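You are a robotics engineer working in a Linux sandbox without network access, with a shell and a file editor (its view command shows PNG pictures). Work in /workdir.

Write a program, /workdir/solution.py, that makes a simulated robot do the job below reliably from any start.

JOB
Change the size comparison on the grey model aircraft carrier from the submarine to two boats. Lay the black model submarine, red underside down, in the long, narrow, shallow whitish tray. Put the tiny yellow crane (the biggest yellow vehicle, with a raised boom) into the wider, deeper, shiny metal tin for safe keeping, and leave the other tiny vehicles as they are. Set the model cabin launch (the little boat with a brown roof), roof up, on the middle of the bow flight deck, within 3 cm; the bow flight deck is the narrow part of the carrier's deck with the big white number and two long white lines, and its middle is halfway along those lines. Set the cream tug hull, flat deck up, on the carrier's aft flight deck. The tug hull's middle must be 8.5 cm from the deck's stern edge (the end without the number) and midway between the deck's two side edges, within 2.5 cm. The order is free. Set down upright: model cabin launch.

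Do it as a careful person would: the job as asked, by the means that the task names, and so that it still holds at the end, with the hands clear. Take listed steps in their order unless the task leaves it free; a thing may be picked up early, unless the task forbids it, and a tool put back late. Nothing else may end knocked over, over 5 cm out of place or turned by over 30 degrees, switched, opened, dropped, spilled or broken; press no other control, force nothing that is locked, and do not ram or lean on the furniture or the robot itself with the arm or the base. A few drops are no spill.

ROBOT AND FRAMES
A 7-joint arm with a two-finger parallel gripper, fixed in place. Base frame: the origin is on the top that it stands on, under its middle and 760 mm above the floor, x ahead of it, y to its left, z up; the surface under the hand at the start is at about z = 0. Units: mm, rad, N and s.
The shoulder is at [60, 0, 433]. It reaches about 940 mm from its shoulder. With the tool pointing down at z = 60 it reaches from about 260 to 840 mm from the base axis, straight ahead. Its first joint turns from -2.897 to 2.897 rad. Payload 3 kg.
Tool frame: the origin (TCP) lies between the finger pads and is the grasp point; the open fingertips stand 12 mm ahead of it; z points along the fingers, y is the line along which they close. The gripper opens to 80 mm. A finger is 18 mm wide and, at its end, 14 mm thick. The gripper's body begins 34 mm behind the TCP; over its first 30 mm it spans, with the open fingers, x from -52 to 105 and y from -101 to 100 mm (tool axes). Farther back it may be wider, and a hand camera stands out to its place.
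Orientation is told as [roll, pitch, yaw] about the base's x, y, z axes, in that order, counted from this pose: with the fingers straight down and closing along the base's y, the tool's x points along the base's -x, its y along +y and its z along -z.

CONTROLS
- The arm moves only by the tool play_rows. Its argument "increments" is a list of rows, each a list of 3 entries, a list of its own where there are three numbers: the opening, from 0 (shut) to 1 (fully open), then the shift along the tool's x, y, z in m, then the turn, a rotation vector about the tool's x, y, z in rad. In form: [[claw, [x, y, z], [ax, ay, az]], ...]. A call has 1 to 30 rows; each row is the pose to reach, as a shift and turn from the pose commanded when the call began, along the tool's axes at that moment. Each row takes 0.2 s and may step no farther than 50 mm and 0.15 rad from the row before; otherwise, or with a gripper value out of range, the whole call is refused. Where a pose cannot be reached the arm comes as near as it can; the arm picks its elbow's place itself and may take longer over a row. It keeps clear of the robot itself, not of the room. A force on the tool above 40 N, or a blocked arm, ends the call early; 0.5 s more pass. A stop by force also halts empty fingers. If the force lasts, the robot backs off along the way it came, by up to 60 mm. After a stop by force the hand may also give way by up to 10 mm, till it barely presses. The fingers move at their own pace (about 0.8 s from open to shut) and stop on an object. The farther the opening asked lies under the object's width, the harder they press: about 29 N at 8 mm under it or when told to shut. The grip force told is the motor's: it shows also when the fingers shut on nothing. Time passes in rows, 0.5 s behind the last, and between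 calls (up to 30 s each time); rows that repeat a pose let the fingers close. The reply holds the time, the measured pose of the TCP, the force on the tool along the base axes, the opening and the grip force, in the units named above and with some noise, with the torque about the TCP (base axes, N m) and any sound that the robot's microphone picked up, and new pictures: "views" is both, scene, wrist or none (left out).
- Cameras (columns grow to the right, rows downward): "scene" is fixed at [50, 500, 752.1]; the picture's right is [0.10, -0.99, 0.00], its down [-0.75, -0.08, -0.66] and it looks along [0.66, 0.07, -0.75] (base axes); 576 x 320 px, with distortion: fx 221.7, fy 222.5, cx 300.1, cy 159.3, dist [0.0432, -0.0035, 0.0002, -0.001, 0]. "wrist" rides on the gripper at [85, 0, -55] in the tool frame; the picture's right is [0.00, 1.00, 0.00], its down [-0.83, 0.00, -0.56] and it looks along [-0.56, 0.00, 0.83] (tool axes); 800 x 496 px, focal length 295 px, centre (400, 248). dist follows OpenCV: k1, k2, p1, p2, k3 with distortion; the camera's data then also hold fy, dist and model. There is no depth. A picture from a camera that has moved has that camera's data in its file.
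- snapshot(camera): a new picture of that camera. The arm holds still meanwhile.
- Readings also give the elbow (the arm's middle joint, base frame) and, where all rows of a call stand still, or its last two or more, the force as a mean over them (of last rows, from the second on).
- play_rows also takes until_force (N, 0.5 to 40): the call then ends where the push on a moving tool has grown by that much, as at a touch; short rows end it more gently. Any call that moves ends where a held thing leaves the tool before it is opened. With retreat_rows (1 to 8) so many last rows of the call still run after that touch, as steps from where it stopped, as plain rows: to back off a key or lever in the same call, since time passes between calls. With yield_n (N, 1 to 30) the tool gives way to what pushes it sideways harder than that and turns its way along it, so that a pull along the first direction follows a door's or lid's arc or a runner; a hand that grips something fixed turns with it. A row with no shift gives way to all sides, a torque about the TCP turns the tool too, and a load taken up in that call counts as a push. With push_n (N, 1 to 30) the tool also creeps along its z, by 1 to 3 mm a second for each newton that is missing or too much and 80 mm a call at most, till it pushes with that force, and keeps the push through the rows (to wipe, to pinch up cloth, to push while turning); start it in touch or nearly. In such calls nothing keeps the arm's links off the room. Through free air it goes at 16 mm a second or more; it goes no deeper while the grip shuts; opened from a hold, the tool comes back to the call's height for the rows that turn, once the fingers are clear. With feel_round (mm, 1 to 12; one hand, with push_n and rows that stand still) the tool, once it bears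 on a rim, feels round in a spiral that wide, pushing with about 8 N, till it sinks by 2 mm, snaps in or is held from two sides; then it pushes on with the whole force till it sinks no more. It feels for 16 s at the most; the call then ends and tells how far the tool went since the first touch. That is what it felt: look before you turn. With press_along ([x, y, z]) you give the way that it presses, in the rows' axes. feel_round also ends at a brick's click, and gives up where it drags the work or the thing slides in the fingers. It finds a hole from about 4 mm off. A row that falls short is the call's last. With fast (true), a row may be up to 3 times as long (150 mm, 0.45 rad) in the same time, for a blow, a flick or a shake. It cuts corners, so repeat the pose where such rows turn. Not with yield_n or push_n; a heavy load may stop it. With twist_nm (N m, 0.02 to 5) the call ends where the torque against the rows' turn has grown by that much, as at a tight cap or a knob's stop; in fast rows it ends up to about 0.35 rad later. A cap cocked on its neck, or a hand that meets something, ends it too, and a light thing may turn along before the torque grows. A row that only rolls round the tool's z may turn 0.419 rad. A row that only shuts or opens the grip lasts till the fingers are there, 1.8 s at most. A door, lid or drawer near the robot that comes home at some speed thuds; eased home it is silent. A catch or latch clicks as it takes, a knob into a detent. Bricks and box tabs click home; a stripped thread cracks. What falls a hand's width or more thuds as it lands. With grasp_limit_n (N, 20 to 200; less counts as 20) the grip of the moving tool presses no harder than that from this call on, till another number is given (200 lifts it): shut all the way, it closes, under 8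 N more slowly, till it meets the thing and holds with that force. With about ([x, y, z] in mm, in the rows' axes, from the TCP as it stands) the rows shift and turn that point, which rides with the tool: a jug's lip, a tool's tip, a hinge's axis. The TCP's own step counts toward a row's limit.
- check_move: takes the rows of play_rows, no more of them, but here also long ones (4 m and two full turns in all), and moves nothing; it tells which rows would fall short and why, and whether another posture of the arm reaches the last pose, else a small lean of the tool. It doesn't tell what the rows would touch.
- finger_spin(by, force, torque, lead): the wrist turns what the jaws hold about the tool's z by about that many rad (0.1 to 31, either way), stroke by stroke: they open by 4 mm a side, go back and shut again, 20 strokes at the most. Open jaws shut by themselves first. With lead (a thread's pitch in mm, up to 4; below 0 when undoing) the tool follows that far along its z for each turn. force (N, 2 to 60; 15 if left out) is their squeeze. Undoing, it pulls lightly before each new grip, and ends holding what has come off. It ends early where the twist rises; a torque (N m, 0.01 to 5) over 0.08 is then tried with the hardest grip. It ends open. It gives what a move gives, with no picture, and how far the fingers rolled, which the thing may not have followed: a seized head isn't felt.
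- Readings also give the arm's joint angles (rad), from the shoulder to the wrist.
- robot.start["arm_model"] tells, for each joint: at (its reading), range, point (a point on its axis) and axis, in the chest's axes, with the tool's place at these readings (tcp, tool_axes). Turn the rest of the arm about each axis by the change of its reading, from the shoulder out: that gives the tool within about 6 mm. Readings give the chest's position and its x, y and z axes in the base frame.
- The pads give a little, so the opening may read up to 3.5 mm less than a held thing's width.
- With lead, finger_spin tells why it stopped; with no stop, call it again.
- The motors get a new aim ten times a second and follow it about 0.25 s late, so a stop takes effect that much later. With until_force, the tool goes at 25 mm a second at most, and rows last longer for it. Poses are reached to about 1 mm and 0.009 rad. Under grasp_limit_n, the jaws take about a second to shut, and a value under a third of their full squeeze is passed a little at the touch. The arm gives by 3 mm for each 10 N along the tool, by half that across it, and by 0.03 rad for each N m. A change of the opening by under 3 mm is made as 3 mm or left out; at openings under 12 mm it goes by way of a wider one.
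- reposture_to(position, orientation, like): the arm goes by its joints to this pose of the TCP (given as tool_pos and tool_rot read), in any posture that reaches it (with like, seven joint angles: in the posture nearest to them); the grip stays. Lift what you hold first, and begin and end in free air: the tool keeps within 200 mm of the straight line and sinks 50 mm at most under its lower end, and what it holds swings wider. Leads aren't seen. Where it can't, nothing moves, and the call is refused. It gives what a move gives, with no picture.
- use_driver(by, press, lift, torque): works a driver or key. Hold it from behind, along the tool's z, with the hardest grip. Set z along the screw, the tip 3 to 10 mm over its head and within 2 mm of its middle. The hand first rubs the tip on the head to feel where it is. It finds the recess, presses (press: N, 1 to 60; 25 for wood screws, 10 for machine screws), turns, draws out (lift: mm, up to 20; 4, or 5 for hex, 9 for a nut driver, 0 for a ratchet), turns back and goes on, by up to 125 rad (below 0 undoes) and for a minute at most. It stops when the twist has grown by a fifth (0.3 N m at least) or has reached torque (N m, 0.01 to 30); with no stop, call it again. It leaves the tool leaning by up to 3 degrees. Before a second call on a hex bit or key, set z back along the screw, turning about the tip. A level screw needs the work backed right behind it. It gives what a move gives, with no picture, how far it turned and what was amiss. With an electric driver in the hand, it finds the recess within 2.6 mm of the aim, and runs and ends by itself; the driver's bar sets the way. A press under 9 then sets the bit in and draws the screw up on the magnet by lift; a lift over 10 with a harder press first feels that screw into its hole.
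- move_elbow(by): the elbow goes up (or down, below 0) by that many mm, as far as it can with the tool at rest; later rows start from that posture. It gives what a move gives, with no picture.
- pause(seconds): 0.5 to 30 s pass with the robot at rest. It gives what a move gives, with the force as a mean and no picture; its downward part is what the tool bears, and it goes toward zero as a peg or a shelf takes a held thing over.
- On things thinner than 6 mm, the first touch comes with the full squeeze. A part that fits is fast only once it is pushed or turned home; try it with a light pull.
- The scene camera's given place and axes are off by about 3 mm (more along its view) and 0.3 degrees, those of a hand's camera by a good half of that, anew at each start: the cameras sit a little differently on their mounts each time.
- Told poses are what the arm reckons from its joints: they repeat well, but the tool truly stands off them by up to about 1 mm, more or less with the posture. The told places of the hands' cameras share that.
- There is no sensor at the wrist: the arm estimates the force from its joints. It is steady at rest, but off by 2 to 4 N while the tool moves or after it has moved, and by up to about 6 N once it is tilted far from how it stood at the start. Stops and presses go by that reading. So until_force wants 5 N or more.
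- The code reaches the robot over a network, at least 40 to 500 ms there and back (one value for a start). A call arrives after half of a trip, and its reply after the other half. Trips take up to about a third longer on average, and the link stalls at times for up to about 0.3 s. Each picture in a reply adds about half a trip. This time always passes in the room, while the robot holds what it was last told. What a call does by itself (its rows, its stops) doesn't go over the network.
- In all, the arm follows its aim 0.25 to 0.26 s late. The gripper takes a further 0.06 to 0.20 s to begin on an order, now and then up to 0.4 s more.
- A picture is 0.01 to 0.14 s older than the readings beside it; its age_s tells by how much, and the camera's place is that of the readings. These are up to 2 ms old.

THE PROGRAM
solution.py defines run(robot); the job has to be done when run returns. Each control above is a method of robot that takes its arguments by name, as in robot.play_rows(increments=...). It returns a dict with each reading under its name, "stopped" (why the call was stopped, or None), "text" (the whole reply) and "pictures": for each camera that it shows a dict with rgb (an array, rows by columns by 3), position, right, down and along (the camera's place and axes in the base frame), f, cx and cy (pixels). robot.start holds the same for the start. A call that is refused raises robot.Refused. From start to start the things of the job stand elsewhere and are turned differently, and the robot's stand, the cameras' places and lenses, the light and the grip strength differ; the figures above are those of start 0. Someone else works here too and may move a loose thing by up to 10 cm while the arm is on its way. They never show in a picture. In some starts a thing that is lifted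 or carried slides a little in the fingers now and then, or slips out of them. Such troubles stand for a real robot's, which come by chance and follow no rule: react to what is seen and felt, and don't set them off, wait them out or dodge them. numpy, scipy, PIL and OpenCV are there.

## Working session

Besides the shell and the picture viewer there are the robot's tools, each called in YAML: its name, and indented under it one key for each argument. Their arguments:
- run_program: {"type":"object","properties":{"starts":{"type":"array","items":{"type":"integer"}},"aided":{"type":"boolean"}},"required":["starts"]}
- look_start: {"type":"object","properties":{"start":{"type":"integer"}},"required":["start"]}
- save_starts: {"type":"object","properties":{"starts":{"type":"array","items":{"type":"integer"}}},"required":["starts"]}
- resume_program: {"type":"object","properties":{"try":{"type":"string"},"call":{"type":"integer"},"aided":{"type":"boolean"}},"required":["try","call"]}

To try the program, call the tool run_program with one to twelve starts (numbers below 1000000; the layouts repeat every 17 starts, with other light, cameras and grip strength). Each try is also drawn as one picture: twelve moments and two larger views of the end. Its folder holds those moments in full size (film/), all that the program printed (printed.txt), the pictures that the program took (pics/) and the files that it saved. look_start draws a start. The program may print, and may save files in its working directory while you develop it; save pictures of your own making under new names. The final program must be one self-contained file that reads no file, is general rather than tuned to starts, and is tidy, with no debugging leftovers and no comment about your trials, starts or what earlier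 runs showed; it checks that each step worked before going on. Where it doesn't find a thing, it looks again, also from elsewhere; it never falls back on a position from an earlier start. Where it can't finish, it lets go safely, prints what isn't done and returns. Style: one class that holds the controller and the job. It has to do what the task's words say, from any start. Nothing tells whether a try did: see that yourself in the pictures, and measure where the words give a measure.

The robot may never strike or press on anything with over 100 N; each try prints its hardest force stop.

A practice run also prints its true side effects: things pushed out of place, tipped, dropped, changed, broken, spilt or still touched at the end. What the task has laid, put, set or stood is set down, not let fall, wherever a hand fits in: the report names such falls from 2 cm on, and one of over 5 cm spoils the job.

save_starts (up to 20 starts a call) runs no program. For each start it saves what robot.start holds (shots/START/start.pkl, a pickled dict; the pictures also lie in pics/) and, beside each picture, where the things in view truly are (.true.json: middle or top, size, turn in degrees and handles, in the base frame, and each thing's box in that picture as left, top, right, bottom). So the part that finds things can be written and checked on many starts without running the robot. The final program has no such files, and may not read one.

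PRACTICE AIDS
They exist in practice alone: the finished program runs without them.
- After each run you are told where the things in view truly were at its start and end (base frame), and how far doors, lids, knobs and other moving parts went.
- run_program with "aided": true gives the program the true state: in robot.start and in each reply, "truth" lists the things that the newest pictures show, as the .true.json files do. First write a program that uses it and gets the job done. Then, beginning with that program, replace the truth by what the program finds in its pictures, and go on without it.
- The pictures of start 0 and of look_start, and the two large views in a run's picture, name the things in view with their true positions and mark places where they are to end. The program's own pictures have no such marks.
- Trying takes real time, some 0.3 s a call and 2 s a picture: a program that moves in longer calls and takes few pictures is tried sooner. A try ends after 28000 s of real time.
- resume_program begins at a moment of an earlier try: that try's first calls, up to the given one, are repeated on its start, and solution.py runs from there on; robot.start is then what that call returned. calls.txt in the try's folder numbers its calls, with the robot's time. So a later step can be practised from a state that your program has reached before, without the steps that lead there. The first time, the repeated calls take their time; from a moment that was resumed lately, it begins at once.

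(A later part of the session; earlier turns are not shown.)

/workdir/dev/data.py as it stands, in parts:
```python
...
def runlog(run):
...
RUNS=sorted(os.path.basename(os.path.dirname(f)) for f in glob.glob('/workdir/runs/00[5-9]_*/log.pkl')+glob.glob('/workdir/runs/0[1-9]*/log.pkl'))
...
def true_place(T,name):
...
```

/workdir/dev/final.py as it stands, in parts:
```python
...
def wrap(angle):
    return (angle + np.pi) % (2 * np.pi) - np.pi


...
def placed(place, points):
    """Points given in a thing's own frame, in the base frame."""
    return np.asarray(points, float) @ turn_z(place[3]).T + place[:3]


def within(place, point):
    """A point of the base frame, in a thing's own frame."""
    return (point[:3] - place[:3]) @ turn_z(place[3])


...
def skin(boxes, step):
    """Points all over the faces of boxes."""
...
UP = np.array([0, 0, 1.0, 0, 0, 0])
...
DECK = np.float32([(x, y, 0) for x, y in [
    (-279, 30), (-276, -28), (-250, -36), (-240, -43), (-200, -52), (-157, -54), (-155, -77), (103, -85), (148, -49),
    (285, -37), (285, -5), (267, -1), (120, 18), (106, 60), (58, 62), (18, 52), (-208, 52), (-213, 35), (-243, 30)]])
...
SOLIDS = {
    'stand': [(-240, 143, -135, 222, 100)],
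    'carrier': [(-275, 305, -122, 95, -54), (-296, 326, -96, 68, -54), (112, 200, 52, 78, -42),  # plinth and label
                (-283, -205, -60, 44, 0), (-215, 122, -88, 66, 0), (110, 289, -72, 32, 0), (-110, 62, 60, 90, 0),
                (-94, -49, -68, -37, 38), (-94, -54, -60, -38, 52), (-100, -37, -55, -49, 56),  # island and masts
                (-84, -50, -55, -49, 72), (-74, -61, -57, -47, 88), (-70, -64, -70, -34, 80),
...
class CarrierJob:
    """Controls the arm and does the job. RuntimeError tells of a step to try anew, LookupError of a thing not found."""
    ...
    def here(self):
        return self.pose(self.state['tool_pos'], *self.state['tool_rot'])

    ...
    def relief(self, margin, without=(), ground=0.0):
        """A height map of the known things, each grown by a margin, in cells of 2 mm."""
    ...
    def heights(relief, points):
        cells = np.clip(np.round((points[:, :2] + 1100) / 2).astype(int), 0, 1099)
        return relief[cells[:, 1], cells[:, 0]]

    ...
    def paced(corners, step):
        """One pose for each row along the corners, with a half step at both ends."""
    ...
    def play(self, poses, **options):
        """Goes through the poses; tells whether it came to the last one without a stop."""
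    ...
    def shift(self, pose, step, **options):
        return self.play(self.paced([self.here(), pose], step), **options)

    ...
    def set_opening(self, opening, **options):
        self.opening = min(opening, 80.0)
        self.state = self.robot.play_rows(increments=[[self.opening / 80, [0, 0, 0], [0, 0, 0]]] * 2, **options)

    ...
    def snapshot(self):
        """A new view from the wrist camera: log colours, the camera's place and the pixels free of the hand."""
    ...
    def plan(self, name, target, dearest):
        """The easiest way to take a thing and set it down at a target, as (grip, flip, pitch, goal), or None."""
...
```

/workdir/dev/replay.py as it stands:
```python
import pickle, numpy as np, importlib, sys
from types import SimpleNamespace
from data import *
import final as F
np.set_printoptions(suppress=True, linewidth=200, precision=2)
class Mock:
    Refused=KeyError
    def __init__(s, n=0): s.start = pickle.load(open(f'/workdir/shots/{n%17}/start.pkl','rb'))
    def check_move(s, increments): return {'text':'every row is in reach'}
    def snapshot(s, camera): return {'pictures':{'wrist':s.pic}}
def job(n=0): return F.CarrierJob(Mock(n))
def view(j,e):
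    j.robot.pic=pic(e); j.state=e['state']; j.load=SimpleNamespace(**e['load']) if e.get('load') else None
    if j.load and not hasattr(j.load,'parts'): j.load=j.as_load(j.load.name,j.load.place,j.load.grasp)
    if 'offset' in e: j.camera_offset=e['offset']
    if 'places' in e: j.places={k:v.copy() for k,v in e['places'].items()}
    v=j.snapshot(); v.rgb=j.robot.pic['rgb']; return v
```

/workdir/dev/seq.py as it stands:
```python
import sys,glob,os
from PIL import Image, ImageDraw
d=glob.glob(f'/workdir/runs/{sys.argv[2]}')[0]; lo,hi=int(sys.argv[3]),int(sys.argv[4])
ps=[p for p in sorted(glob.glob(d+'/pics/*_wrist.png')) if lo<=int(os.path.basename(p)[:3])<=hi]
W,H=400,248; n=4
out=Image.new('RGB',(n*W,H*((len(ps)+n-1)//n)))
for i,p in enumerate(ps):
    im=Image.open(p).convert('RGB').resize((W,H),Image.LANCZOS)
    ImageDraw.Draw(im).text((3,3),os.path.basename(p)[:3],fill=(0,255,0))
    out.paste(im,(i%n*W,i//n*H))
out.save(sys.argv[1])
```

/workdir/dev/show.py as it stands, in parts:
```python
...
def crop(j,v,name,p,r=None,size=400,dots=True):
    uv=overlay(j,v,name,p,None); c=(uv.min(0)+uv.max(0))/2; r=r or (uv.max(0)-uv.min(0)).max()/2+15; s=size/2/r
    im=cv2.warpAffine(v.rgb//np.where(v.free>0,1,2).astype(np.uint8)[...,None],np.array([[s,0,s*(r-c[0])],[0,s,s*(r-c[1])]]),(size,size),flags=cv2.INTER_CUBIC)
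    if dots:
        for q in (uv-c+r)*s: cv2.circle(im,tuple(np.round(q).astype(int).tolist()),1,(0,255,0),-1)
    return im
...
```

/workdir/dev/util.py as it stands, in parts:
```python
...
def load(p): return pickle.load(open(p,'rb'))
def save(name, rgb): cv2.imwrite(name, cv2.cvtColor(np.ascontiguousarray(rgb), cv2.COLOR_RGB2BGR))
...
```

```bash
cd /workdir/runs; grep -H "TRUTH moved tiny crash crane" */say.txt | grep ", 92.0\] [-0-9.]* -> \[[-0-9., ]*, 9[0-9].0\]" | cut -c1-170; grep -h "vehicles" 026*/say.txt | sort | uniq -c | sort -rn | head -5; cat ../dev/r24.py | head -40
```

```text
011_start38/say.txt: 110.0    TRUTH moved tiny crash crane [623.0, 388.0, 92.0] -90.0 -> [637.0, 331.0, 92.0] -90.0 0
011_start46/say.txt:  95.8    TRUTH moved tiny crash crane [623.0, 388.0, 92.0] -90.0 -> [695.0, 396.0, 92.0] -87.0 0
013_start35/say.txt: 300.1    TRUTH moved tiny crash crane [623.0, 338.0, 92.0] -90.0 -> [636.0, 337.0, 92.0] -85.0 0
016_start64/say.txt:  95.9    TRUTH moved tiny crash crane [680.0, -201.0, 92.0] -135.0 -> [619.0, -260.0, 92.0] -134.0 0
016_start64/say.txt: 116.9    TRUTH moved tiny crash crane [619.0, -260.0, 92.0] -134.0 -> [619.0, -259.0, 98.0] -137.0 5
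      1  142.4    vehicles [[34.0, -3.0], [39.0, 14.0], [68.0, 10.0]] crane [-16.  12.   0.]
      1  133.4    vehicles [[33.0, -4.0], [39.0, 13.0], [67.0, 9.0]] crane [-17.  11.   0.]
      1  107.5    vehicles [[33.0, -2.0], [39.0, 14.0], [67.0, 10.0]] crane [-18.  13.   0.]
      1   93.6    vehicles [[34.0, -3.0], [40.0, 14.0], [68.0, 10.0]] crane [-16.  13.   0.]
      1   89.5    vehicles [[34.0, -2.0], [40.0, 15.0], [68.0, 11.0]] crane [-17.  14.   0.]
from replay import *
from multiprocessing import Pool
import time
runs={}
for r in RUNS:
    if r[:3] in('010','011','014','016','017'): runs[int(r[9:])%17]=r
def one(n):
    L=runlog(runs[n]); j=job(n); rng=np.random.default_rng(n); out=[]
    j.overview=[view(j,e) for e in L[:4]]; e=L[5]; view(j,e); T=L[4]['truth']
    base={k:true_place(T,k) for k in('carrier','tray','tin','tug','launch','crane')}; base['stand']=np.zeros(4)
    for k in('tray','tin','tug','launch'): base[k][2]=0
    base['crane'][2]=82
    for name in sys.argv[1].split(','):
      for k in range(int(sys.argv[2])):
        j.places={a:b.copy() for a,b in base.items()}; j.pushed=set(); j.staged=None; j.blocked_grips=set()
        if name in('tug','launch'):
            j.places['submarine']=np.r_[base['tray'][:2],4,base['tray'][3]]; j.places['crane']=np.r_[base['tin'][:2],4,0]
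        if name=='tug': j.places['launch']=np.r_[F.placed(base['carrier'],[173,-16,0]),base['carrier'][3]]
        rel=j.relief(2,[name])
        while True:
            a=rng.uniform(0,7)
            if name in('tug','launch'): p=base[name]+np.r_[rng.uniform(50,100)*np.array([np.cos(a),np.sin(a)]),0,rng.uniform(-.3,.3)]
            else:
                u=rng.uniform(); st=F.placed(base['carrier'],[-189,20,0] if name=='submarine' else [-17,12,0]); g=base[F.TARGETS[name]]
                p=np.r_[st[:2]*u+g[:2]*(1-u)+rng.normal(0,40,2),0,a]
            if not j.heights(rel,F.placed(p,F.skin([F.SOLIDS[name][0][:4]+(0,0)],4))).any(): break
        j.places[name]=p; log=[]; t0=time.time(); p0=p.copy()
        for it in range(4):
            got=None
            for target,dear in [(F.TARGETS[name],250),('bench',250)]:
                got=j.plan(name,target,dear)
                if got: log.append(target); break
            if got: break
            opts=[(c+j.push_poses(*pu)[0],pu) for c,pu in j.ways_apart(name)]
            c,pu=min(opts,key=lambda o:o[0],default=(np.inf,None))
            if c==np.inf: log.append('STUCK'); break
            j.places[pu[0]][:3]+=pu[2]; log.append('%s%d'%(pu[0],np.linalg.norm(pu[2])))
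            if pu[0]!=name: j.pushed.add(pu[0])
        out.append((name,n,F.within(base['carrier'],p0)[:2].round(),p0.round(1),log))
    return out
```

```bash
cd /workdir/dev; cat replay.py; cat > r25.py <<'E'
from replay import *
from multiprocessing import Pool
from collections import Counter
import cv2
runs={}
for r in RUNS:
    if r[:3] in('010','011','014','016','017'): runs[int(r[9:])%17]=r
def one(n):
    L=runlog(runs[n]); j=job(n); rng=np.random.default_rng(n); out=[]
    j.overview=[view(j,e) for e in L[:4]]; e=L[5]; view(j,e); T=L[4]['truth']
    base={k:true_place(T,k) for k in('carrier','tray','tin','tug','launch','crane')}; base['stand']=np.zeros(4)
    for k in('tray','tin','tug','launch'): base[k][2]=0
    base['crane'][2]=82; C=base['carrier']
    j.vehicles=[np.r_[F.placed(C,[x,y,0]),C[3]] for x,y in((33.5,-3),(39.5,14),(67.5,10))]
    for k in range(int(sys.argv[1])):
        j.places={a:b.copy() for a,b in base.items()}; j.pushed=set(); j.staged=None; j.blocked_grips=set()
        j.places['submarine']=np.r_[base['tray'][:2],4,base['tray'][3]]
        rel=j.relief(3,['crane'])
        while True:
            a=rng.uniform(0,7); p=base['crane']+np.r_[rng.uniform(40,100)*np.array([np.cos(a),np.sin(a)]),0,rng.uniform(-.1,.1)]
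            if cv2.pointPolygonTest(F.DECK[:,:2].copy(),F.within(C,p)[:2].tolist(),True)<4: continue
            if j.heights(rel,F.placed(p,F.skin([F.SOLIDS['crane'][0][:4]+(0,0)],4))).max()<=82: break
        j.places['crane']=p; got=None
        for target,dear in [('tin',55),('bench',110),('tin',250),('bench',250)]:
            got=j.plan('crane',target,dear)
            if got: break
        out.append((n,F.within(C,p)[:2].round(),(target,abs(round(np.degrees(got[0].turn))),got[0].tip) if got else None))
    return out
if __name__=='__main__':
    with Pool(2) as P: R=sum(P.map(one,sorted(runs)),[])
    print(sorted(Counter(r[2] for r in R).items(),key=lambda a:-a[1]))
    print([(r[1].tolist(),r[2]) for r in R if r[2] is None or r[2][1]>45 or r[2][0]=='bench'][:40])
E
OMP_NUM_THREADS=1 timeout 550 python r25.py 20
```

```text
import pickle, numpy as np, importlib, sys
from types import SimpleNamespace
from data import *
import final as F
np.set_printoptions(suppress=True, linewidth=200, precision=2)
class Mock:
    Refused=KeyError
    def __init__(s, n=0): s.start = pickle.load(open(f'/workdir/shots/{n%17}/start.pkl','rb'))
    def check_move(s, increments): return {'text':'every row is in reach'}
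    def snapshot(s, camera): return {'pictures':{'wrist':s.pic}}
def job(n=0): return F.CarrierJob(Mock(n))
def view(j,e):
    j.robot.pic=pic(e); j.state=e['state']; j.load=SimpleNamespace(**e['load']) if e.get('load') else None
    if j.load and not hasattr(j.load,'parts'): j.load=j.as_load(j.load.name,j.load.place,j.load.grasp)
    if 'offset' in e: j.camera_offset=e['offset']
    if 'places' in e: j.places={k:v.copy() for k,v in e['places'].items()}
    v=j.snapshot(); v.rgb=j.robot.pic['rgb']; return v
[(('tin', 0, 2.5), 84), (('tin', 90, 2.5), 82), (('tin', 15, 2.5), 45), (('tin', 75, 2.5), 29), (('tin', 30, 2.5), 29), (None, 13), (('tin', 60, 2.5), 13), (('tin', 45, 2.5), 10), (('bench', 30, 2.5), 6), (('bench', 15, 2.5), 5), (('bench', 45, 2.5), 5), (('bench', 90, 2.5), 4), (('tin', 15, 8), 3), (('bench', 60, 2.5), 3), (('bench', 0, 8), 2), (('tin', 60, 8), 2), (('bench', 15, 8), 2), (('bench', 75, 8), 1), (('bench', 0, 2.5), 1), (('bench', 75, 2.5), 1)]
[([-70.0, 27.0], ('tin', 90, 2.5)), ([-28.0, -27.0], ('bench', 30, 2.5)), ([70.0, -18.0], ('tin', 75, 2.5)), ([40.0, 46.0], ('tin', 90, 2.5)), ([-74.0, 38.0], ('tin', 90, 2.5)), ([-83.0, -11.0], ('bench', 90, 2.5)), ([-67.0, 45.0], ('tin', 90, 2.5)), ([-19.0, -41.0], ('bench', 0, 8)), ([48.0, 39.0], ('tin', 75, 2.5)), ([30.0, 31.0], ('tin', 90, 2.5)), ([61.0, -32.0], ('tin', 90, 2.5)), ([-52.0, -24.0], None), ([-101.0, -16.0], ('tin', 75, 2.5)), ([-17.0, -52.0], ('bench', 15, 2.5)), ([-36.0, -26.0], ('bench', 15, 2.5)), ([-90.0, -15.0], ('bench', 90, 2.5)), ([-89.0, 21.0], ('tin', 90, 2.5)), ([-110.0, 40.0], ('tin', 90, 2.5)), ([-62.0, 6.0], ('tin', 75, 2.5)), ([-81.0, 38.0], ('tin', 90, 2.5)), ([-89.0, 5.0], ('tin', 90, 2.5)), ([-38.0, -28.0], None), ([-68.0, 36.0], ('tin', 90, 2.5)), ([-109.0, 0.0], ('tin', 90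, 2.5)), ([19.0, -62.0], ('tin', 75, 2.5)), ([-19.0, -62.0], None), ([-48.0, -14.0], ('bench', 30, 2.5)), ([-105.0, 7.0], ('tin', 90, 2.5)), ([54.0, -30.0], ('tin', 60, 2.5)), ([65.0, -13.0], ('tin', 75, 2.5)), ([-32.0, -34.0], None), ([-88.0, 39.0], ('tin', 90, 2.5)), ([45.0, 47.0], ('tin', 90, 2.5)), ([22.0, -60.0], ('tin', 60, 2.5)), ([-96.0, 15.0], ('tin', 90, 2.5)), ([-22.0, -50.0], ('bench', 15, 2.5)), ([-77.0, 25.0], ('tin', 90, 2.5)), ([-56.0, 30.0], ('tin', 90, 2.5)), ([-54.0, 38.0], ('tin', 90, 2.5)), ([48.0, 42.0], ('tin', 90, 2.5))]
```

```bash
cd /workdir/dev; cat > /workdir/solution.py <<'E'
import numpy as np
def run(robot):
    def go(w, dz=0, n=2, **o):
        rows=[[w/80,[0,0,-dz/1000*min(1,(i+1)/max(n-1,1))],[0,0,0]] for i in range(n)]
        r=robot.play_rows(increments=rows, **o)
        t=[t for t in r.get('truth') or [] if 'crane' in t['name']]
        print('ask',w,'dz',dz,'-> w',r['gripper_width'],'F',r['grip_force'],r['stopped'],r['tool_pos'])
        return r
    def pic():
        r=robot.snapshot(camera='wrist')
        print('   ',[(t['centre'],t['yaw'],t.get('tilt')) for t in r.get('truth') or [] if 'crane' in t['name'] and 'centre' in t])
    for w in (17.5,16,14.5):
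        go(w,grasp_limit_n=24); pic()
        go(w,20,5); pic()
        go(w,-20,9)
        go(35); pic()
E
```

```text
(no output)
```

resume_program:
  try: "028_start213"
  call: 65
  aided: true

```text
start 213: the program ran to its end; ended at 143 s after 21 calls; force stops 0; side effects: none; picture: runs/030_start213/film.png
truly, at the start (base frame, mm): model submarine middle [619.0, 265.0, 99.0], turned -87.0 degrees; weighing tray top [265.0, 287.0, 1.0], turned -90.0 degrees; tiny crash crane middle [623.0, 438.0, 92.0], turned -90.0 degrees; offcut tin middle [376.0, 374.0, 14.0], turned -63.0 degrees; model cabin launch middle [456.0, 505.0, 16.0], turned -90.0 degrees; bow flight deck top [652.0, 630.0, 82.0], turned -90.0 degrees; tug hull middle [384.0, 697.0, 10.0], turned -85.0 degrees; aft flight deck top [638.0, 265.0, 82.0], turned -90.0 degrees; weighing tray middle [265.0, 287.0, 7.0], turned -90.0 degrees; tiny folded-wing radar plane middle [505.0, 453.0, 12.0], turned -90.0 degrees; spare runner middle [190.0, 270.0, 2.0], turned -90.0 degrees; sprue corner middle [497.0, 312.0, 2.0], turned -90.0 degrees; tiny narrow delta jet middle [497.0, 486.0, 9.0], turned -90.0 degrees; tiny wide-winged bomber middle [548.0, 470.0, 28.0], turned -90.0 degrees; aircraft sprue middle [524.0, 506.0, 18.0], turned -90.0 degrees; tiny short-winged fighter middle [498.0, 524.0, 8.0], turned -90.0 degrees
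truly, at the end (base frame, mm): model submarine middle [260.0, 287.0, 21.0], turned -90.0 degrees; weighing tray top [264.0, 287.0, 1.0], turned -90.0 degrees; tiny crash crane middle [593.0, 491.0, 92.0], turned -119.0 degrees; offcut tin middle [376.0, 374.0, 14.0], turned -63.0 degrees; model cabin launch middle [456.0, 505.0, 16.0], turned -90.0 degrees; tug hull middle [384.0, 697.0, 10.0], turned -85.0 degrees; aft flight deck top [637.0, 265.0, 82.0], turned -90.0 degrees; tiny tow tractor middle [622.0, 494.0, 87.0], turned -90.0 degrees; sprue stub middle [620.0, 502.0, 84.0], turned -90.0 degrees; tiny tow tractor middle [638.0, 488.0, 87.0], turned -90.0 degrees; tiny fire truck middle [625.0, 522.0, 89.0], turned -90.0 degrees; sprue stub middle [627.0, 531.0, 88.0], turned -90.0 degrees; ship nameplate middle [566.0, 457.0, 26.0], turned -90.0 degrees; model aircraft carrier middle [635.0, 454.0, 96.0], turned -90.0 degrees; wooden display base middle [651.0, 469.0, 15.0], turned -90.0 degrees; aircraft sprue middle [524.0, 506.0, 18.0], turned -90.0 degrees
truly, parts that move: dial turns from 0 (shut) to 355 (open) degrees: 0 at the start, 0 to 0 on the way, 0 at the end; booklet cover turns from 0 (shut) to 180 (open) degrees: -0 at the start, -0 to -0 on the way, -0 at the end
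ask 17.5 dz 0 -> w 17.7 F 0.0 None [593.5, 488.4, 96.5]
    [([593.0, 489.0, 92.0], -118.0, 0)]
ask 17.5 dz 20 -> w 17.7 F 0.1 None [593.4, 489.0, 116.6]
    [([593.0, 488.0, 92.0], -119.0, 0)]
ask 17.5 dz -20 -> w 17.7 F 0.0 None [593.2, 488.7, 96.8]
ask 35 dz 0 -> w 34.7 F 0.0 None [593.2, 488.7, 96.8]
    [([593.0, 489.0, 92.0], -119.0, 0)]
ask 16 dz 0 -> w 16.0 F 0.2 None [593.2, 488.7, 96.8]
    [([593.0, 489.0, 93.0], -119.0, 7)]
ask 16 dz 20 -> w 16.0 F 0.8 None [593.0, 489.2, 116.8]
    [([593.0, 490.0, 113.0], -119.0, 7)]
ask 16 dz -20 -> w 16.0 F 0.4 None [592.9, 488.6, 96.7]
ask 35 dz 0 -> w 34.9 F 0.1 None [592.8, 488.6, 96.7]
    [([593.0, 490.0, 92.0], -119.0, 0)]
ask 14.5 dz 0 -> w 15.1 F 17.0 None [592.8, 488.6, 96.5]
    [([592.0, 489.0, 94.0], -119.0, 7)]
ask 14.5 dz 20 -> w 15.1 F 17.3 None [593.8, 488.8, 116.6]
    [([593.0, 489.0, 114.0], -119.0, 7)]
ask 14.5 dz -20 -> w 15.1 F 17.0 None [593.6, 488.7, 96.4]
ask 35 dz 0 -> w 35.0 F 0.1 None [593.5, 488.7, 96.3]
    [([593.0, 491.0, 92.0], -119.0, 0)]
```

```bash
cd /workdir/dev; cat > x_grip.py <<'E'

def run(robot):
    np.set_printoptions(suppress=True, linewidth=200)
    j = CarrierJob.__new__(CarrierJob); j.robot = robot; j.state = robot.start; j.centre = np.array([60.0, 0]); j.load = None; j.opening = 35
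    rng = np.random.default_rng(_SEED); home = j.here()
    def crane():
        r = robot.snapshot(camera='wrist')
        t = [t for t in r['truth'] if 'crane' in t['name'] and 'centre' in t]
        return t[0] if t else None
    first = crane(); yaw0 = first['yaw']; t = first; out = []
    for k in range(_N):
        turn = np.radians(rng.choice(_TURNS) + rng.uniform(-5, 5)); pitch = np.radians(rng.choice(_PITCH))
        head = np.radians(t['yaw'] + 207) + turn
        head = home[5] + wrap(2 * (head - home[5])) / 2
        p = np.r_[np.array(t['centre'][:2]) + rng.uniform(-2, 2, 2), 82 + 2.5 + rng.uniform(-.7, .7) + 12 * np.cos(pitch) + 9 * abs(np.sin(pitch)) - (1 if pitch else 0), 0, pitch, head]
        j.opening = 35; j.shift(j.here() + 25 * UP, 12); j.shift(p + 25 * UP, 12); j.shift(p, 6)
        _CLOSE(j); w, f = j.state['gripper_width'], j.state['grip_force']
        j.shift(p + 12 * UP, 10); a = crane(); j.shift(p, 5)
        j.set_opening(j.state['gripper_width'] + 12); j.set_opening(35); t = crane()
        out.append('%d/%d: w%.1f F%d z%d tilt %s -> z%d %s' % (np.degrees(turn), np.degrees(pitch), w, f, a['centre'][2], a['tilt'], t['centre'][2], t['tilt']))
        if t['tilt'] > 3 or abs(t['centre'][2] - 92) > 1: break
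    print('; '.join(out))
E
cat > xg.sh <<'E'
#!/bin/sh
cd /workdir/dev; cat final.py x_grip.py > ../solution.py; printf '%s\n' "$@" >> ../solution.py
E
chmod +x xg.sh; ./xg.sh '_SEED,_N,_TURNS,_PITCH=1,25,[90],[0]' 'def _CLOSE(j): j.set_opening(0.0, grasp_limit_n=24)'
```

```text
(no output)
```

resume_program:
  try: "028_start213"
  call: 65
  aided: true

```text
start 213: the program ran to its end; ended at 368 s after 222 calls; force stops 0; side effects: deck fire truck tipped; deck tractor tipped; deck tractor tipped; deck tractor was pushed out of place; deck crane is still touched; picture: runs/031_start213/film.png
truly, at the start (base frame, mm): model submarine middle [619.0, 265.0, 99.0], turned -87.0 degrees; weighing tray top [265.0, 287.0, 1.0], turned -90.0 degrees; tiny crash crane middle [623.0, 438.0, 92.0], turned -90.0 degrees; offcut tin middle [376.0, 374.0, 14.0], turned -63.0 degrees; model cabin launch middle [456.0, 505.0, 16.0], turned -90.0 degrees; bow flight deck top [652.0, 630.0, 82.0], turned -90.0 degrees; tug hull middle [384.0, 697.0, 10.0], turned -85.0 degrees; aft flight deck top [638.0, 265.0, 82.0], turned -90.0 degrees; weighing tray middle [265.0, 287.0, 7.0], turned -90.0 degrees; tiny folded-wing radar plane middle [505.0, 453.0, 12.0], turned -90.0 degrees; spare runner middle [190.0, 270.0, 2.0], turned -90.0 degrees; sprue corner middle [497.0, 312.0, 2.0], turned -90.0 degrees; tiny narrow delta jet middle [497.0, 486.0, 9.0], turned -90.0 degrees; tiny wide-winged bomber middle [548.0, 470.0, 28.0], turned -90.0 degrees; aircraft sprue middle [524.0, 506.0, 18.0], turned -90.0 degrees; tiny short-winged fighter middle [498.0, 524.0, 8.0], turned -90.0 degrees
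truly, at the end (base frame, mm): model submarine middle [260.0, 287.0, 21.0], turned -90.0 degrees; weighing tray top [264.0, 287.0, 1.0], turned -90.0 degrees; tiny crash crane middle [581.0, 510.0, 91.0], turned -24.0 degrees; offcut tin middle [376.0, 374.0, 14.0], turned -63.0 degrees; model cabin launch middle [456.0, 505.0, 16.0], turned -90.0 degrees; tug hull middle [384.0, 697.0, 10.0], turned -85.0 degrees; aft flight deck top [599.0, 265.0, 82.0], turned -103.0 degrees; tiny tow tractor middle [633.0, 492.0, 85.0], turned -104.0 degrees; tiny fire truck middle [639.0, 520.0, 86.0], turned -103.0 degrees; sprue stub middle [640.0, 499.0, 84.0], turned -103.0 degrees; sprue stub middle [643.0, 527.0, 88.0], turned -103.0 degrees; tiny tow tractor middle [646.0, 483.0, 85.0], turned -103.0 degrees; tiny swept-wing attack jet middle [545.0, 528.0, 26.0], turned -91.0 degrees; tiny wide-winged bomber middle [548.0, 470.0, 28.0], turned -90.0 degrees; ship nameplate middle [566.0, 457.0, 26.0], turned -90.0 degrees; tiny mid-size delta jet middle [546.0, 559.0, 26.0], turned -90.0 degrees
90/0: w14.6 F25 z103 tilt 8 -> z92 0; 88/0: w14.6 F26 z102 tilt 7 -> z92 0; 90/0: w14.8 F26 z108 tilt 7 -> z92 0; 88/0: w15.6 F26 z106 tilt 16 -> z92 0; 86/0: w14.6 F26 z101 tilt 9 -> z92 0; 92/0: w14.6 F25 z102 tilt 7 -> z92 0; 94/0: w15.0 F26 z101 tilt 13 -> z92 0; 86/0: w16.0 F26 z108 tilt 18 -> z92 0; 91/0: w15.0 F25 z108 tilt 6 -> z92 0; 85/0: w14.6 F25 z109 tilt 5 -> z92 0; 91/0: w14.8 F25 z101 tilt 8 -> z92 0; 93/0: w15.0 F26 z107 tilt 6 -> z92 0; 86/0: w15.0 F25 z105 tilt 7 -> z92 0; 86/0: w15.0 F25 z109 tilt 4 -> z92 0; 93/0: w14.6 F25 z102 tilt 10 -> z92 0; 87/0: w15.0 F26 z106 tilt 7 -> z92 0; 93/0: w14.6 F26 z102 tilt 10 -> z92 0; 93/0: w15.0 F25 z105 tilt 8 -> z92 0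; 93/0: w14.6 F26 z101 tilt 8 -> z92 0; 91/0: w15.0 F26 z107 tilt 6 -> z92 0; 91/0: w14.8 F25 z107 tilt 7 -> z92 0; 93/0: w16.3 F26 z107 tilt 28 -> z91 14
```

```bash
cd /workdir/dev; python - <<'E'
from PIL import Image, ImageDraw
import glob,os
ps=sorted(glob.glob('/workdir/runs/031_start213/pics/*_wrist.png'))[-6:]
out=Image.new('RGB',(3*540,2*390))
for i,p in enumerate(ps):
    im=Image.open(p).convert('RGB').crop((265,235,535,430)).resize((540,390),Image.BICUBIC)
    ImageDraw.Draw(im).text((3,3),os.path.basename(p),fill=(0,255,0)); out.paste(im,(i%3*540,i//3*390))
out.save('/tmp/a.png')
E
```

```text
(no output)
```

View /tmp/a.png

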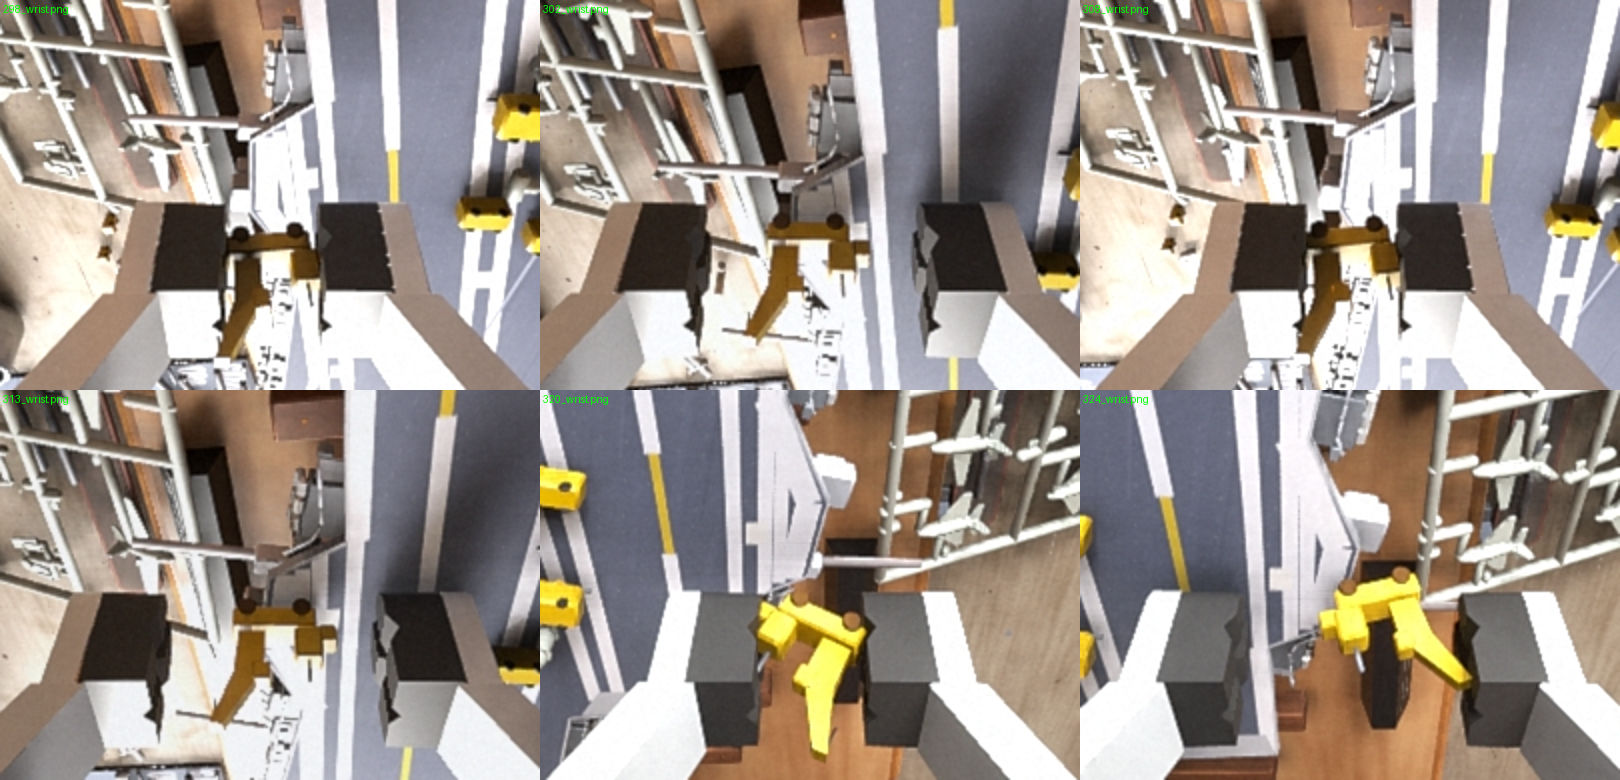

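```bash
cd /workdir/dev; cat > /workdir/solution.py <<'E'
def run(robot):
    s=robot.start; print('start w',s['gripper_width'],s['grip_force'],s['tool_pos'])
    r=robot.snapshot(camera='wrist')
    print('   ',[(t['centre'],t['yaw'],t.get('tilt')) for t in r.get('truth') or [] if 'crane' in t['name'] and 'centre' in t])
E
```

```text
(no output)
```

resume_program:
  try: "028_start213"
  call: 66
  aided: true

```text
start 213: the program ran to its end; ended at 124 s after 1 calls; force stops 0; side effects: deck crane is still touched; picture: runs/032_start213/film.png
truly, at the start (base frame, mm): model submarine middle [619.0, 265.0, 99.0], turned -87.0 degrees; weighing tray top [265.0, 287.0, 1.0], turned -90.0 degrees; tiny crash crane middle [623.0, 438.0, 92.0], turned -90.0 degrees; offcut tin middle [376.0, 374.0, 14.0], turned -63.0 degrees; model cabin launch middle [456.0, 505.0, 16.0], turned -90.0 degrees; bow flight deck top [652.0, 630.0, 82.0], turned -90.0 degrees; tug hull middle [384.0, 697.0, 10.0], turned -85.0 degrees; aft flight deck top [638.0, 265.0, 82.0], turned -90.0 degrees; weighing tray middle [265.0, 287.0, 7.0], turned -90.0 degrees; tiny folded-wing radar plane middle [505.0, 453.0, 12.0], turned -90.0 degrees; spare runner middle [190.0, 270.0, 2.0], turned -90.0 degrees; sprue corner middle [497.0, 312.0, 2.0], turned -90.0 degrees; tiny narrow delta jet middle [497.0, 486.0, 9.0], turned -90.0 degrees; tiny wide-winged bomber middle [548.0, 470.0, 28.0], turned -90.0 degrees; aircraft sprue middle [524.0, 506.0, 18.0], turned -90.0 degrees; tiny short-winged fighter middle [498.0, 524.0, 8.0], turned -90.0 degrees
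truly, at the end (base frame, mm): model submarine middle [260.0, 287.0, 21.0], turned -90.0 degrees; weighing tray top [264.0, 287.0, 1.0], turned -90.0 degrees; tiny crash crane middle [593.0, 485.0, 97.0], turned -122.0 degrees; offcut tin middle [376.0, 374.0, 14.0], turned -63.0 degrees; model cabin launch middle [456.0, 505.0, 16.0], turned -90.0 degrees; tug hull middle [384.0, 697.0, 10.0], turned -85.0 degrees; aft flight deck top [638.0, 265.0, 82.0], turned -90.0 degrees; tiny tow tractor middle [623.0, 494.0, 87.0], turned -90.0 degrees; sprue stub middle [621.0, 502.0, 84.0], turned -90.0 degrees; tiny tow tractor middle [639.0, 488.0, 87.0], turned -90.0 degrees; tiny fire truck middle [626.0, 522.0, 89.0], turned -90.0 degrees; sprue stub middle [628.0, 531.0, 88.0], turned -90.0 degrees; ship nameplate middle [566.0, 457.0, 26.0], turned -90.0 degrees; model aircraft carrier middle [636.0, 454.0, 96.0], turned -90.0 degrees; wooden display base middle [651.0, 469.0, 15.0], turned -90.0 degrees; aircraft sprue middle [524.0, 506.0, 18.0], turned -90.0 degrees
start w 15.0 25.8 [593.5, 488.5, 96.0]
    [([593.0, 485.0, 97.0], -122.0, 25)]
```

```bash
cd /workdir/dev; cat > x_grip.py <<'E'

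def run(robot):
    np.set_printoptions(suppress=True, linewidth=200)
    j = CarrierJob.__new__(CarrierJob); j.robot = robot; j.state = robot.start; j.centre = np.array([60.0, 0]); j.load = None; j.opening = 35
    rng = np.random.default_rng(_SEED); home = j.here()
    def crane():
        r = robot.snapshot(camera='wrist')
        t = [t for t in r['truth'] if 'crane' in t['name'] and 'centre' in t]
        return t[0] if t else None
    first = crane(); t = first; out = []; xy0 = np.array(first['centre'][:2]) + [4, -35]
    for k in range(_N):
        var = list(_CLOSE)[k % len(_CLOSE)]
        turn = np.radians(rng.choice(_TURNS) + rng.uniform(-5, 5)); pitch = np.radians(rng.choice(_PITCH))
        head = np.radians(t['yaw'] + 207) + turn
        head = home[5] + wrap(2 * (head - home[5])) / 2
        if abs(head - home[5]) > 1.0: out.append('turned away'); break
        p = np.r_[np.array(t['centre'][:2]) + rng.uniform(-2, 2, 2), 82 + 2.5 + rng.uniform(-.7, .7) + 12 * np.cos(pitch) + 9 * abs(np.sin(pitch)) - (1 if pitch else 0), 0, pitch, head]
        if k == 0: p = home
        else: j.opening = 35; j.play(j.paced([j.here(), j.here() + 25 * UP, p + 25 * UP, p], 10))
        _CLOSE[var](j); w, f = j.state['gripper_width'], j.state['grip_force']
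        q = np.r_[xy0, p[2:5], home[5]]
        j.play(j.paced([p, p + 12 * UP, q + 12 * UP], 10)); a = crane(); j.shift(q, 5, until_force=7)
        j.set_opening(j.state['gripper_width'] + 12); j.set_opening(35); t = crane()
        out.append('%s %d: w%.1f F%d z%d t%s%s' % (var, np.degrees(turn), w, f, a['centre'][2], a['tilt'], '' if t['tilt'] == 0 else ' -> z%d %s' % (t['centre'][2], t['tilt'])))
        if t['tilt'] > 3 or abs(t['centre'][2] - 92) > 1: break
    print('; '.join(sorted(out)))
def _steps(*ws, lim=24):
    def f(j):
        for w in ws: j.set_opening(w, grasp_limit_n=lim)
    return f
E
./xg.sh '_SEED,_N,_TURNS,_PITCH=1,60,[90],[0]' '_CLOSE={"A":_steps(13.5),"B":_steps(20,17,14),"C":_steps(17,0,lim=20)}'
```

```text
(no output)
```

resume_program:
  try: "028_start213"
  call: 65
  aided: true

```text
start 213: the program ran to its end; ended at 672 s after 504 calls; force stops 1, the hardest at 40 N; side effects: deck fire truck tipped; picture: runs/033_start213/film.png
truly, at the start (base frame, mm): model submarine middle [619.0, 265.0, 99.0], turned -87.0 degrees; weighing tray top [265.0, 287.0, 1.0], turned -90.0 degrees; tiny crash crane middle [623.0, 438.0, 92.0], turned -90.0 degrees; offcut tin middle [376.0, 374.0, 14.0], turned -63.0 degrees; model cabin launch middle [456.0, 505.0, 16.0], turned -90.0 degrees; bow flight deck top [652.0, 630.0, 82.0], turned -90.0 degrees; tug hull middle [384.0, 697.0, 10.0], turned -85.0 degrees; aft flight deck top [638.0, 265.0, 82.0], turned -90.0 degrees; weighing tray middle [265.0, 287.0, 7.0], turned -90.0 degrees; tiny folded-wing radar plane middle [505.0, 453.0, 12.0], turned -90.0 degrees; spare runner middle [190.0, 270.0, 2.0], turned -90.0 degrees; sprue corner middle [497.0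, 312.0, 2.0], turned -90.0 degrees; tiny narrow delta jet middle [497.0, 486.0, 9.0], turned -90.0 degrees; tiny wide-winged bomber middle [548.0, 470.0, 28.0], turned -90.0 degrees; aircraft sprue middle [524.0, 506.0, 18.0], turned -90.0 degrees; tiny short-winged fighter middle [498.0, 524.0, 8.0], turned -90.0 degrees
truly, at the end (base frame, mm): model submarine middle [260.0, 287.0, 21.0], turned -90.0 degrees; weighing tray top [264.0, 287.0, 1.0], turned -90.0 degrees; tiny crash crane middle [593.0, 454.0, 92.0], turned -119.0 degrees; offcut tin middle [376.0, 374.0, 14.0], turned -63.0 degrees; model cabin launch middle [456.0, 505.0, 16.0], turned -90.0 degrees; tug hull middle [384.0, 697.0, 10.0], turned -85.0 degrees; aft flight deck top [629.0, 266.0, 82.0], turned -96.0 degrees; tiny tow tractor middle [639.0, 495.0, 87.0], turned -97.0 degrees; tiny tow tractor middle [651.0, 488.0, 87.0], turned -95.0 degrees; sprue stub middle [640.0, 503.0, 84.0], turned -95.0 degrees; model aircraft carrier middle [647.0, 454.0, 96.0], turned -96.0 degrees; ship nameplate middle [566.0, 457.0, 26.0], turned -90.0 degrees; tiny fire truck middle [635.0, 524.0, 86.0], turned -97.0 degrees; sprue stub middle [651.0, 531.0, 88.0], turned -96.0 degrees; wooden display base middle [651.0, 469.0, 15.0], turned -90.0 degrees; aircraft sprue middle [524.0, 506.0, 18.0], turned -90.0 degrees
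A 85: w15.1 F16 z105 t7; A 85: w15.1 F17 z105 t8; A 86: w15.0 F17 z108 t8; A 86: w15.0 F17 z109 t5; A 86: w15.1 F17 z105 t8; A 87: w15.0 F18 z103 t9; A 87: w15.0 F18 z108 t6; A 88: w15.0 F17 z108 t7; A 88: w15.0 F17 z109 t6; A 90: w15.0 F17 z109 t6; A 90: w15.0 F18 z107 t8; A 90: w15.1 F16 z105 t8; A 92: w15.1 F17 z107 t8; A 93: w15.0 F17 z108 t6; A 93: w15.1 F16 z104 t7; A 93: w15.1 F17 z106 t7; A 94: w14.8 F18 z112 t5; A 94: w15.3 F16 z106 t7; A 94: w15.3 F17 z106 t7; B 85: w15.0 F17 z108 t7; B 86: w15.0 F17 z100 t8; B 86: w15.0 F17 z101 t8 -> z92 13; B 86: w15.0 F18 z106 t8; B 86: w15.1 F15 z107 t7; B 87: w15.0 F17 z108 t5; B 88: w15.0 F16 z107 t8; B 88: w15.0 F18 z105 t8; B 88: w15.1 F17 z105 t7; B 88: w15.1 F17 z106 t6; B 89: w15.1 F16 z105 t7; B 90: w15.0 F15 z108 t7; B 90: w15.0 F18 z110 t5; B 91: w15.0 F17 z107 t7; B 91: w15.1 F16 z108 t6; B 91: w15.1 F17 z105 t8; B 91: w15.1 F18 z107 t6; B 92: w10.4 F0 z92 t0; B 93: w15.0 F24 z101 t8; C 85: w15.0 F17 z107 t6; C 85: w15.1 F17 z105 t7; C 87: w15.0 F18 z107 t7; C 87: w16.0 F20 z111 t19; C 88: w15.0 F18 z111 t4; C 88: w15.1 F17 z106 t7; C 90: w15.0 F18 z107 t8; C 90: w15.1 F17 z106 t7; C 90: w15.1 F17 z106 t7; C 90: w15.1 F17 z106 t8; C 91: w15.1 F17 z104 t7; C 91: w15.1 F17 z109 t6; C 92: w15.0 F18 z105 t9; C 93: w14.8 F17 z110 t7; C 93: w14.8 F18 z110 t5; C 93: w15.0 F16 z100 t8; C 93: w15.0 F17 z108 t7; C 93: w15.0 F26 z106 t7
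```

```bash
cd /workdir/dev; python - <<'E'
from PIL import Image, ImageDraw
import glob,os,numpy as np,json
ps=sorted(glob.glob('/workdir/runs/033_start213/pics/*_wrist.png'))
print(len(ps))
ims=[np.asarray(Image.open(p).convert('L').resize((100,62)),float) for p in ps]
d=[(round(np.abs(ims[i]-ims[i-2]).mean(),1),os.path.basename(ps[i])[:3]) for i in range(2,len(ps))]
print([x for x in d if x[0]>12])
n=8; sel=ps[-n:]
out=Image.new('RGB',(4*400,2*248))
for i,p in enumerate(sel):
    im=Image.open(p).convert('RGB').resize((400,248)); ImageDraw.Draw(im).text((3,3),os.path.basename(p),fill=(0,255,0)); out.paste(im,(i%4*400,i//4*248))
out.save('/tmp/a.png')
E
tail -32 ../runs/033_start213/calls.txt | tr '\n' ';'
```

```text
114
[(np.float64(30.4), '087'), (np.float64(29.5), '092'), (np.float64(15.1), '098'), (np.float64(15.1), '103'), (np.float64(15.4), '109'), (np.float64(12.6), '159'), (np.float64(14.6), '163'), (np.float64(17.8), '169'), (np.float64(13.4), '173'), (np.float64(20.9), '182'), (np.float64(15.7), '193'), (np.float64(13.4), '227'), (np.float64(14.7), '240'), (np.float64(16.1), '256'), (np.float64(16.7), '261'), (np.float64(12.7), '265'), (np.float64(12.8), '280'), (np.float64(18.0), '304'), (np.float64(31.6), '314'), (np.float64(12.1), '333'), (np.float64(14.8), '371'), (np.float64(14.0), '375'), (np.float64(14.0), '379'), (np.float64(13.1), '450'), (np.float64(12.7), '478'), (np.float64(12.7), '484'), (np.float64(12.7), '544'), (np.float64(13.0), '552'), (np.float64(19.1), '586'), (np.float64(21.0), '590'), (np.float64(15.0), '596'), (np.float64(19.5), '600'), (np.float64(16.4), '618')]
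538 636.4 s snapshot;539 638.0 s play_rows;540 639.2 s play_rows;541 640.3 s play_rows;542 640.4 s snapshot;543 643.6 s play_rows;544 645.2 s play_rows;545 646.4 s play_rows;546 648.8 s play_rows;547 648.9 s snapshot;548 650.3 s play_rows;549 651.5 s play_rows;550 652.7 s play_rows;551 652.7 s snapshot;552 654.8 s play_rows;553 656.0 s play_rows;554 657.1 s play_rows;555 657.2 s snapshot;556 658.7 s play_rows;557 659.8 s play_rows;558 661.0 s play_rows;559 661.1 s snapshot;560 663.4 s play_rows;561 664.5 s play_rows;562 665.5 s play_rows;563 666.7 s play_rows;564 667.9 s play_rows;565 668.0 s snapshot;566 669.4 s play_rows;567 670.6 s play_rows;568 671.9 s play_rows;569 672.0 s snapshot;
```

View /tmp/a.png

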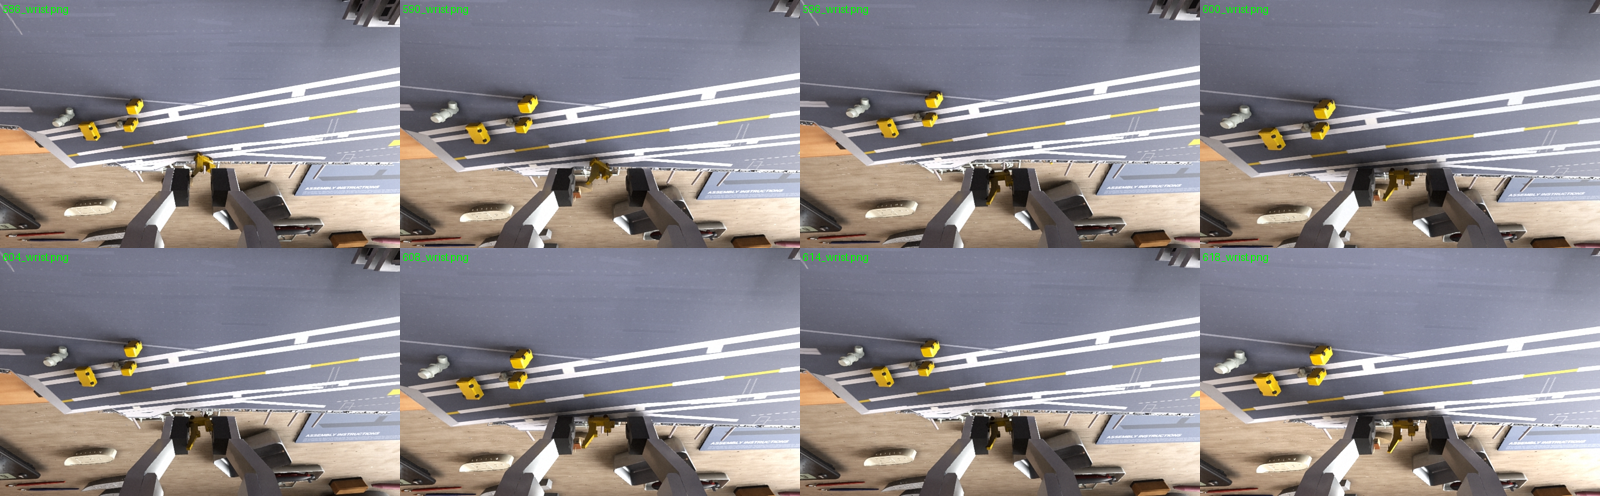

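```bash
cd /workdir/dev; python seq.py /tmp/a.png 033_start213 284 326; python - <<'E'
import glob,json,os,numpy as np
for p in sorted(glob.glob('/workdir/runs/033_start213/pics/*_wrist.json')):
    n=int(os.path.basename(p)[:3])
    if 280<=n<=330:
        j=json.load(open(p)); j=j.get('camera',j); print(n,np.round(j['position']),round(np.degrees(np.arctan2(j['right'][1],j['right'][0]))))
E
```

```text
280 [681. 448. 151.] -95
285 [681. 448. 162.] -94
290 [681. 449. 151.] -94
294 [682. 448. 162.] -95
298 [681. 448. 151.] -94
304 [681. 449. 164.] -94
309 [682. 448. 151.] -94
314 [682. 449. 163.] -94
318 [682. 448. 152.] -94
322 [682. 449. 163.] -94
327 [682. 449. 152.] -94
```

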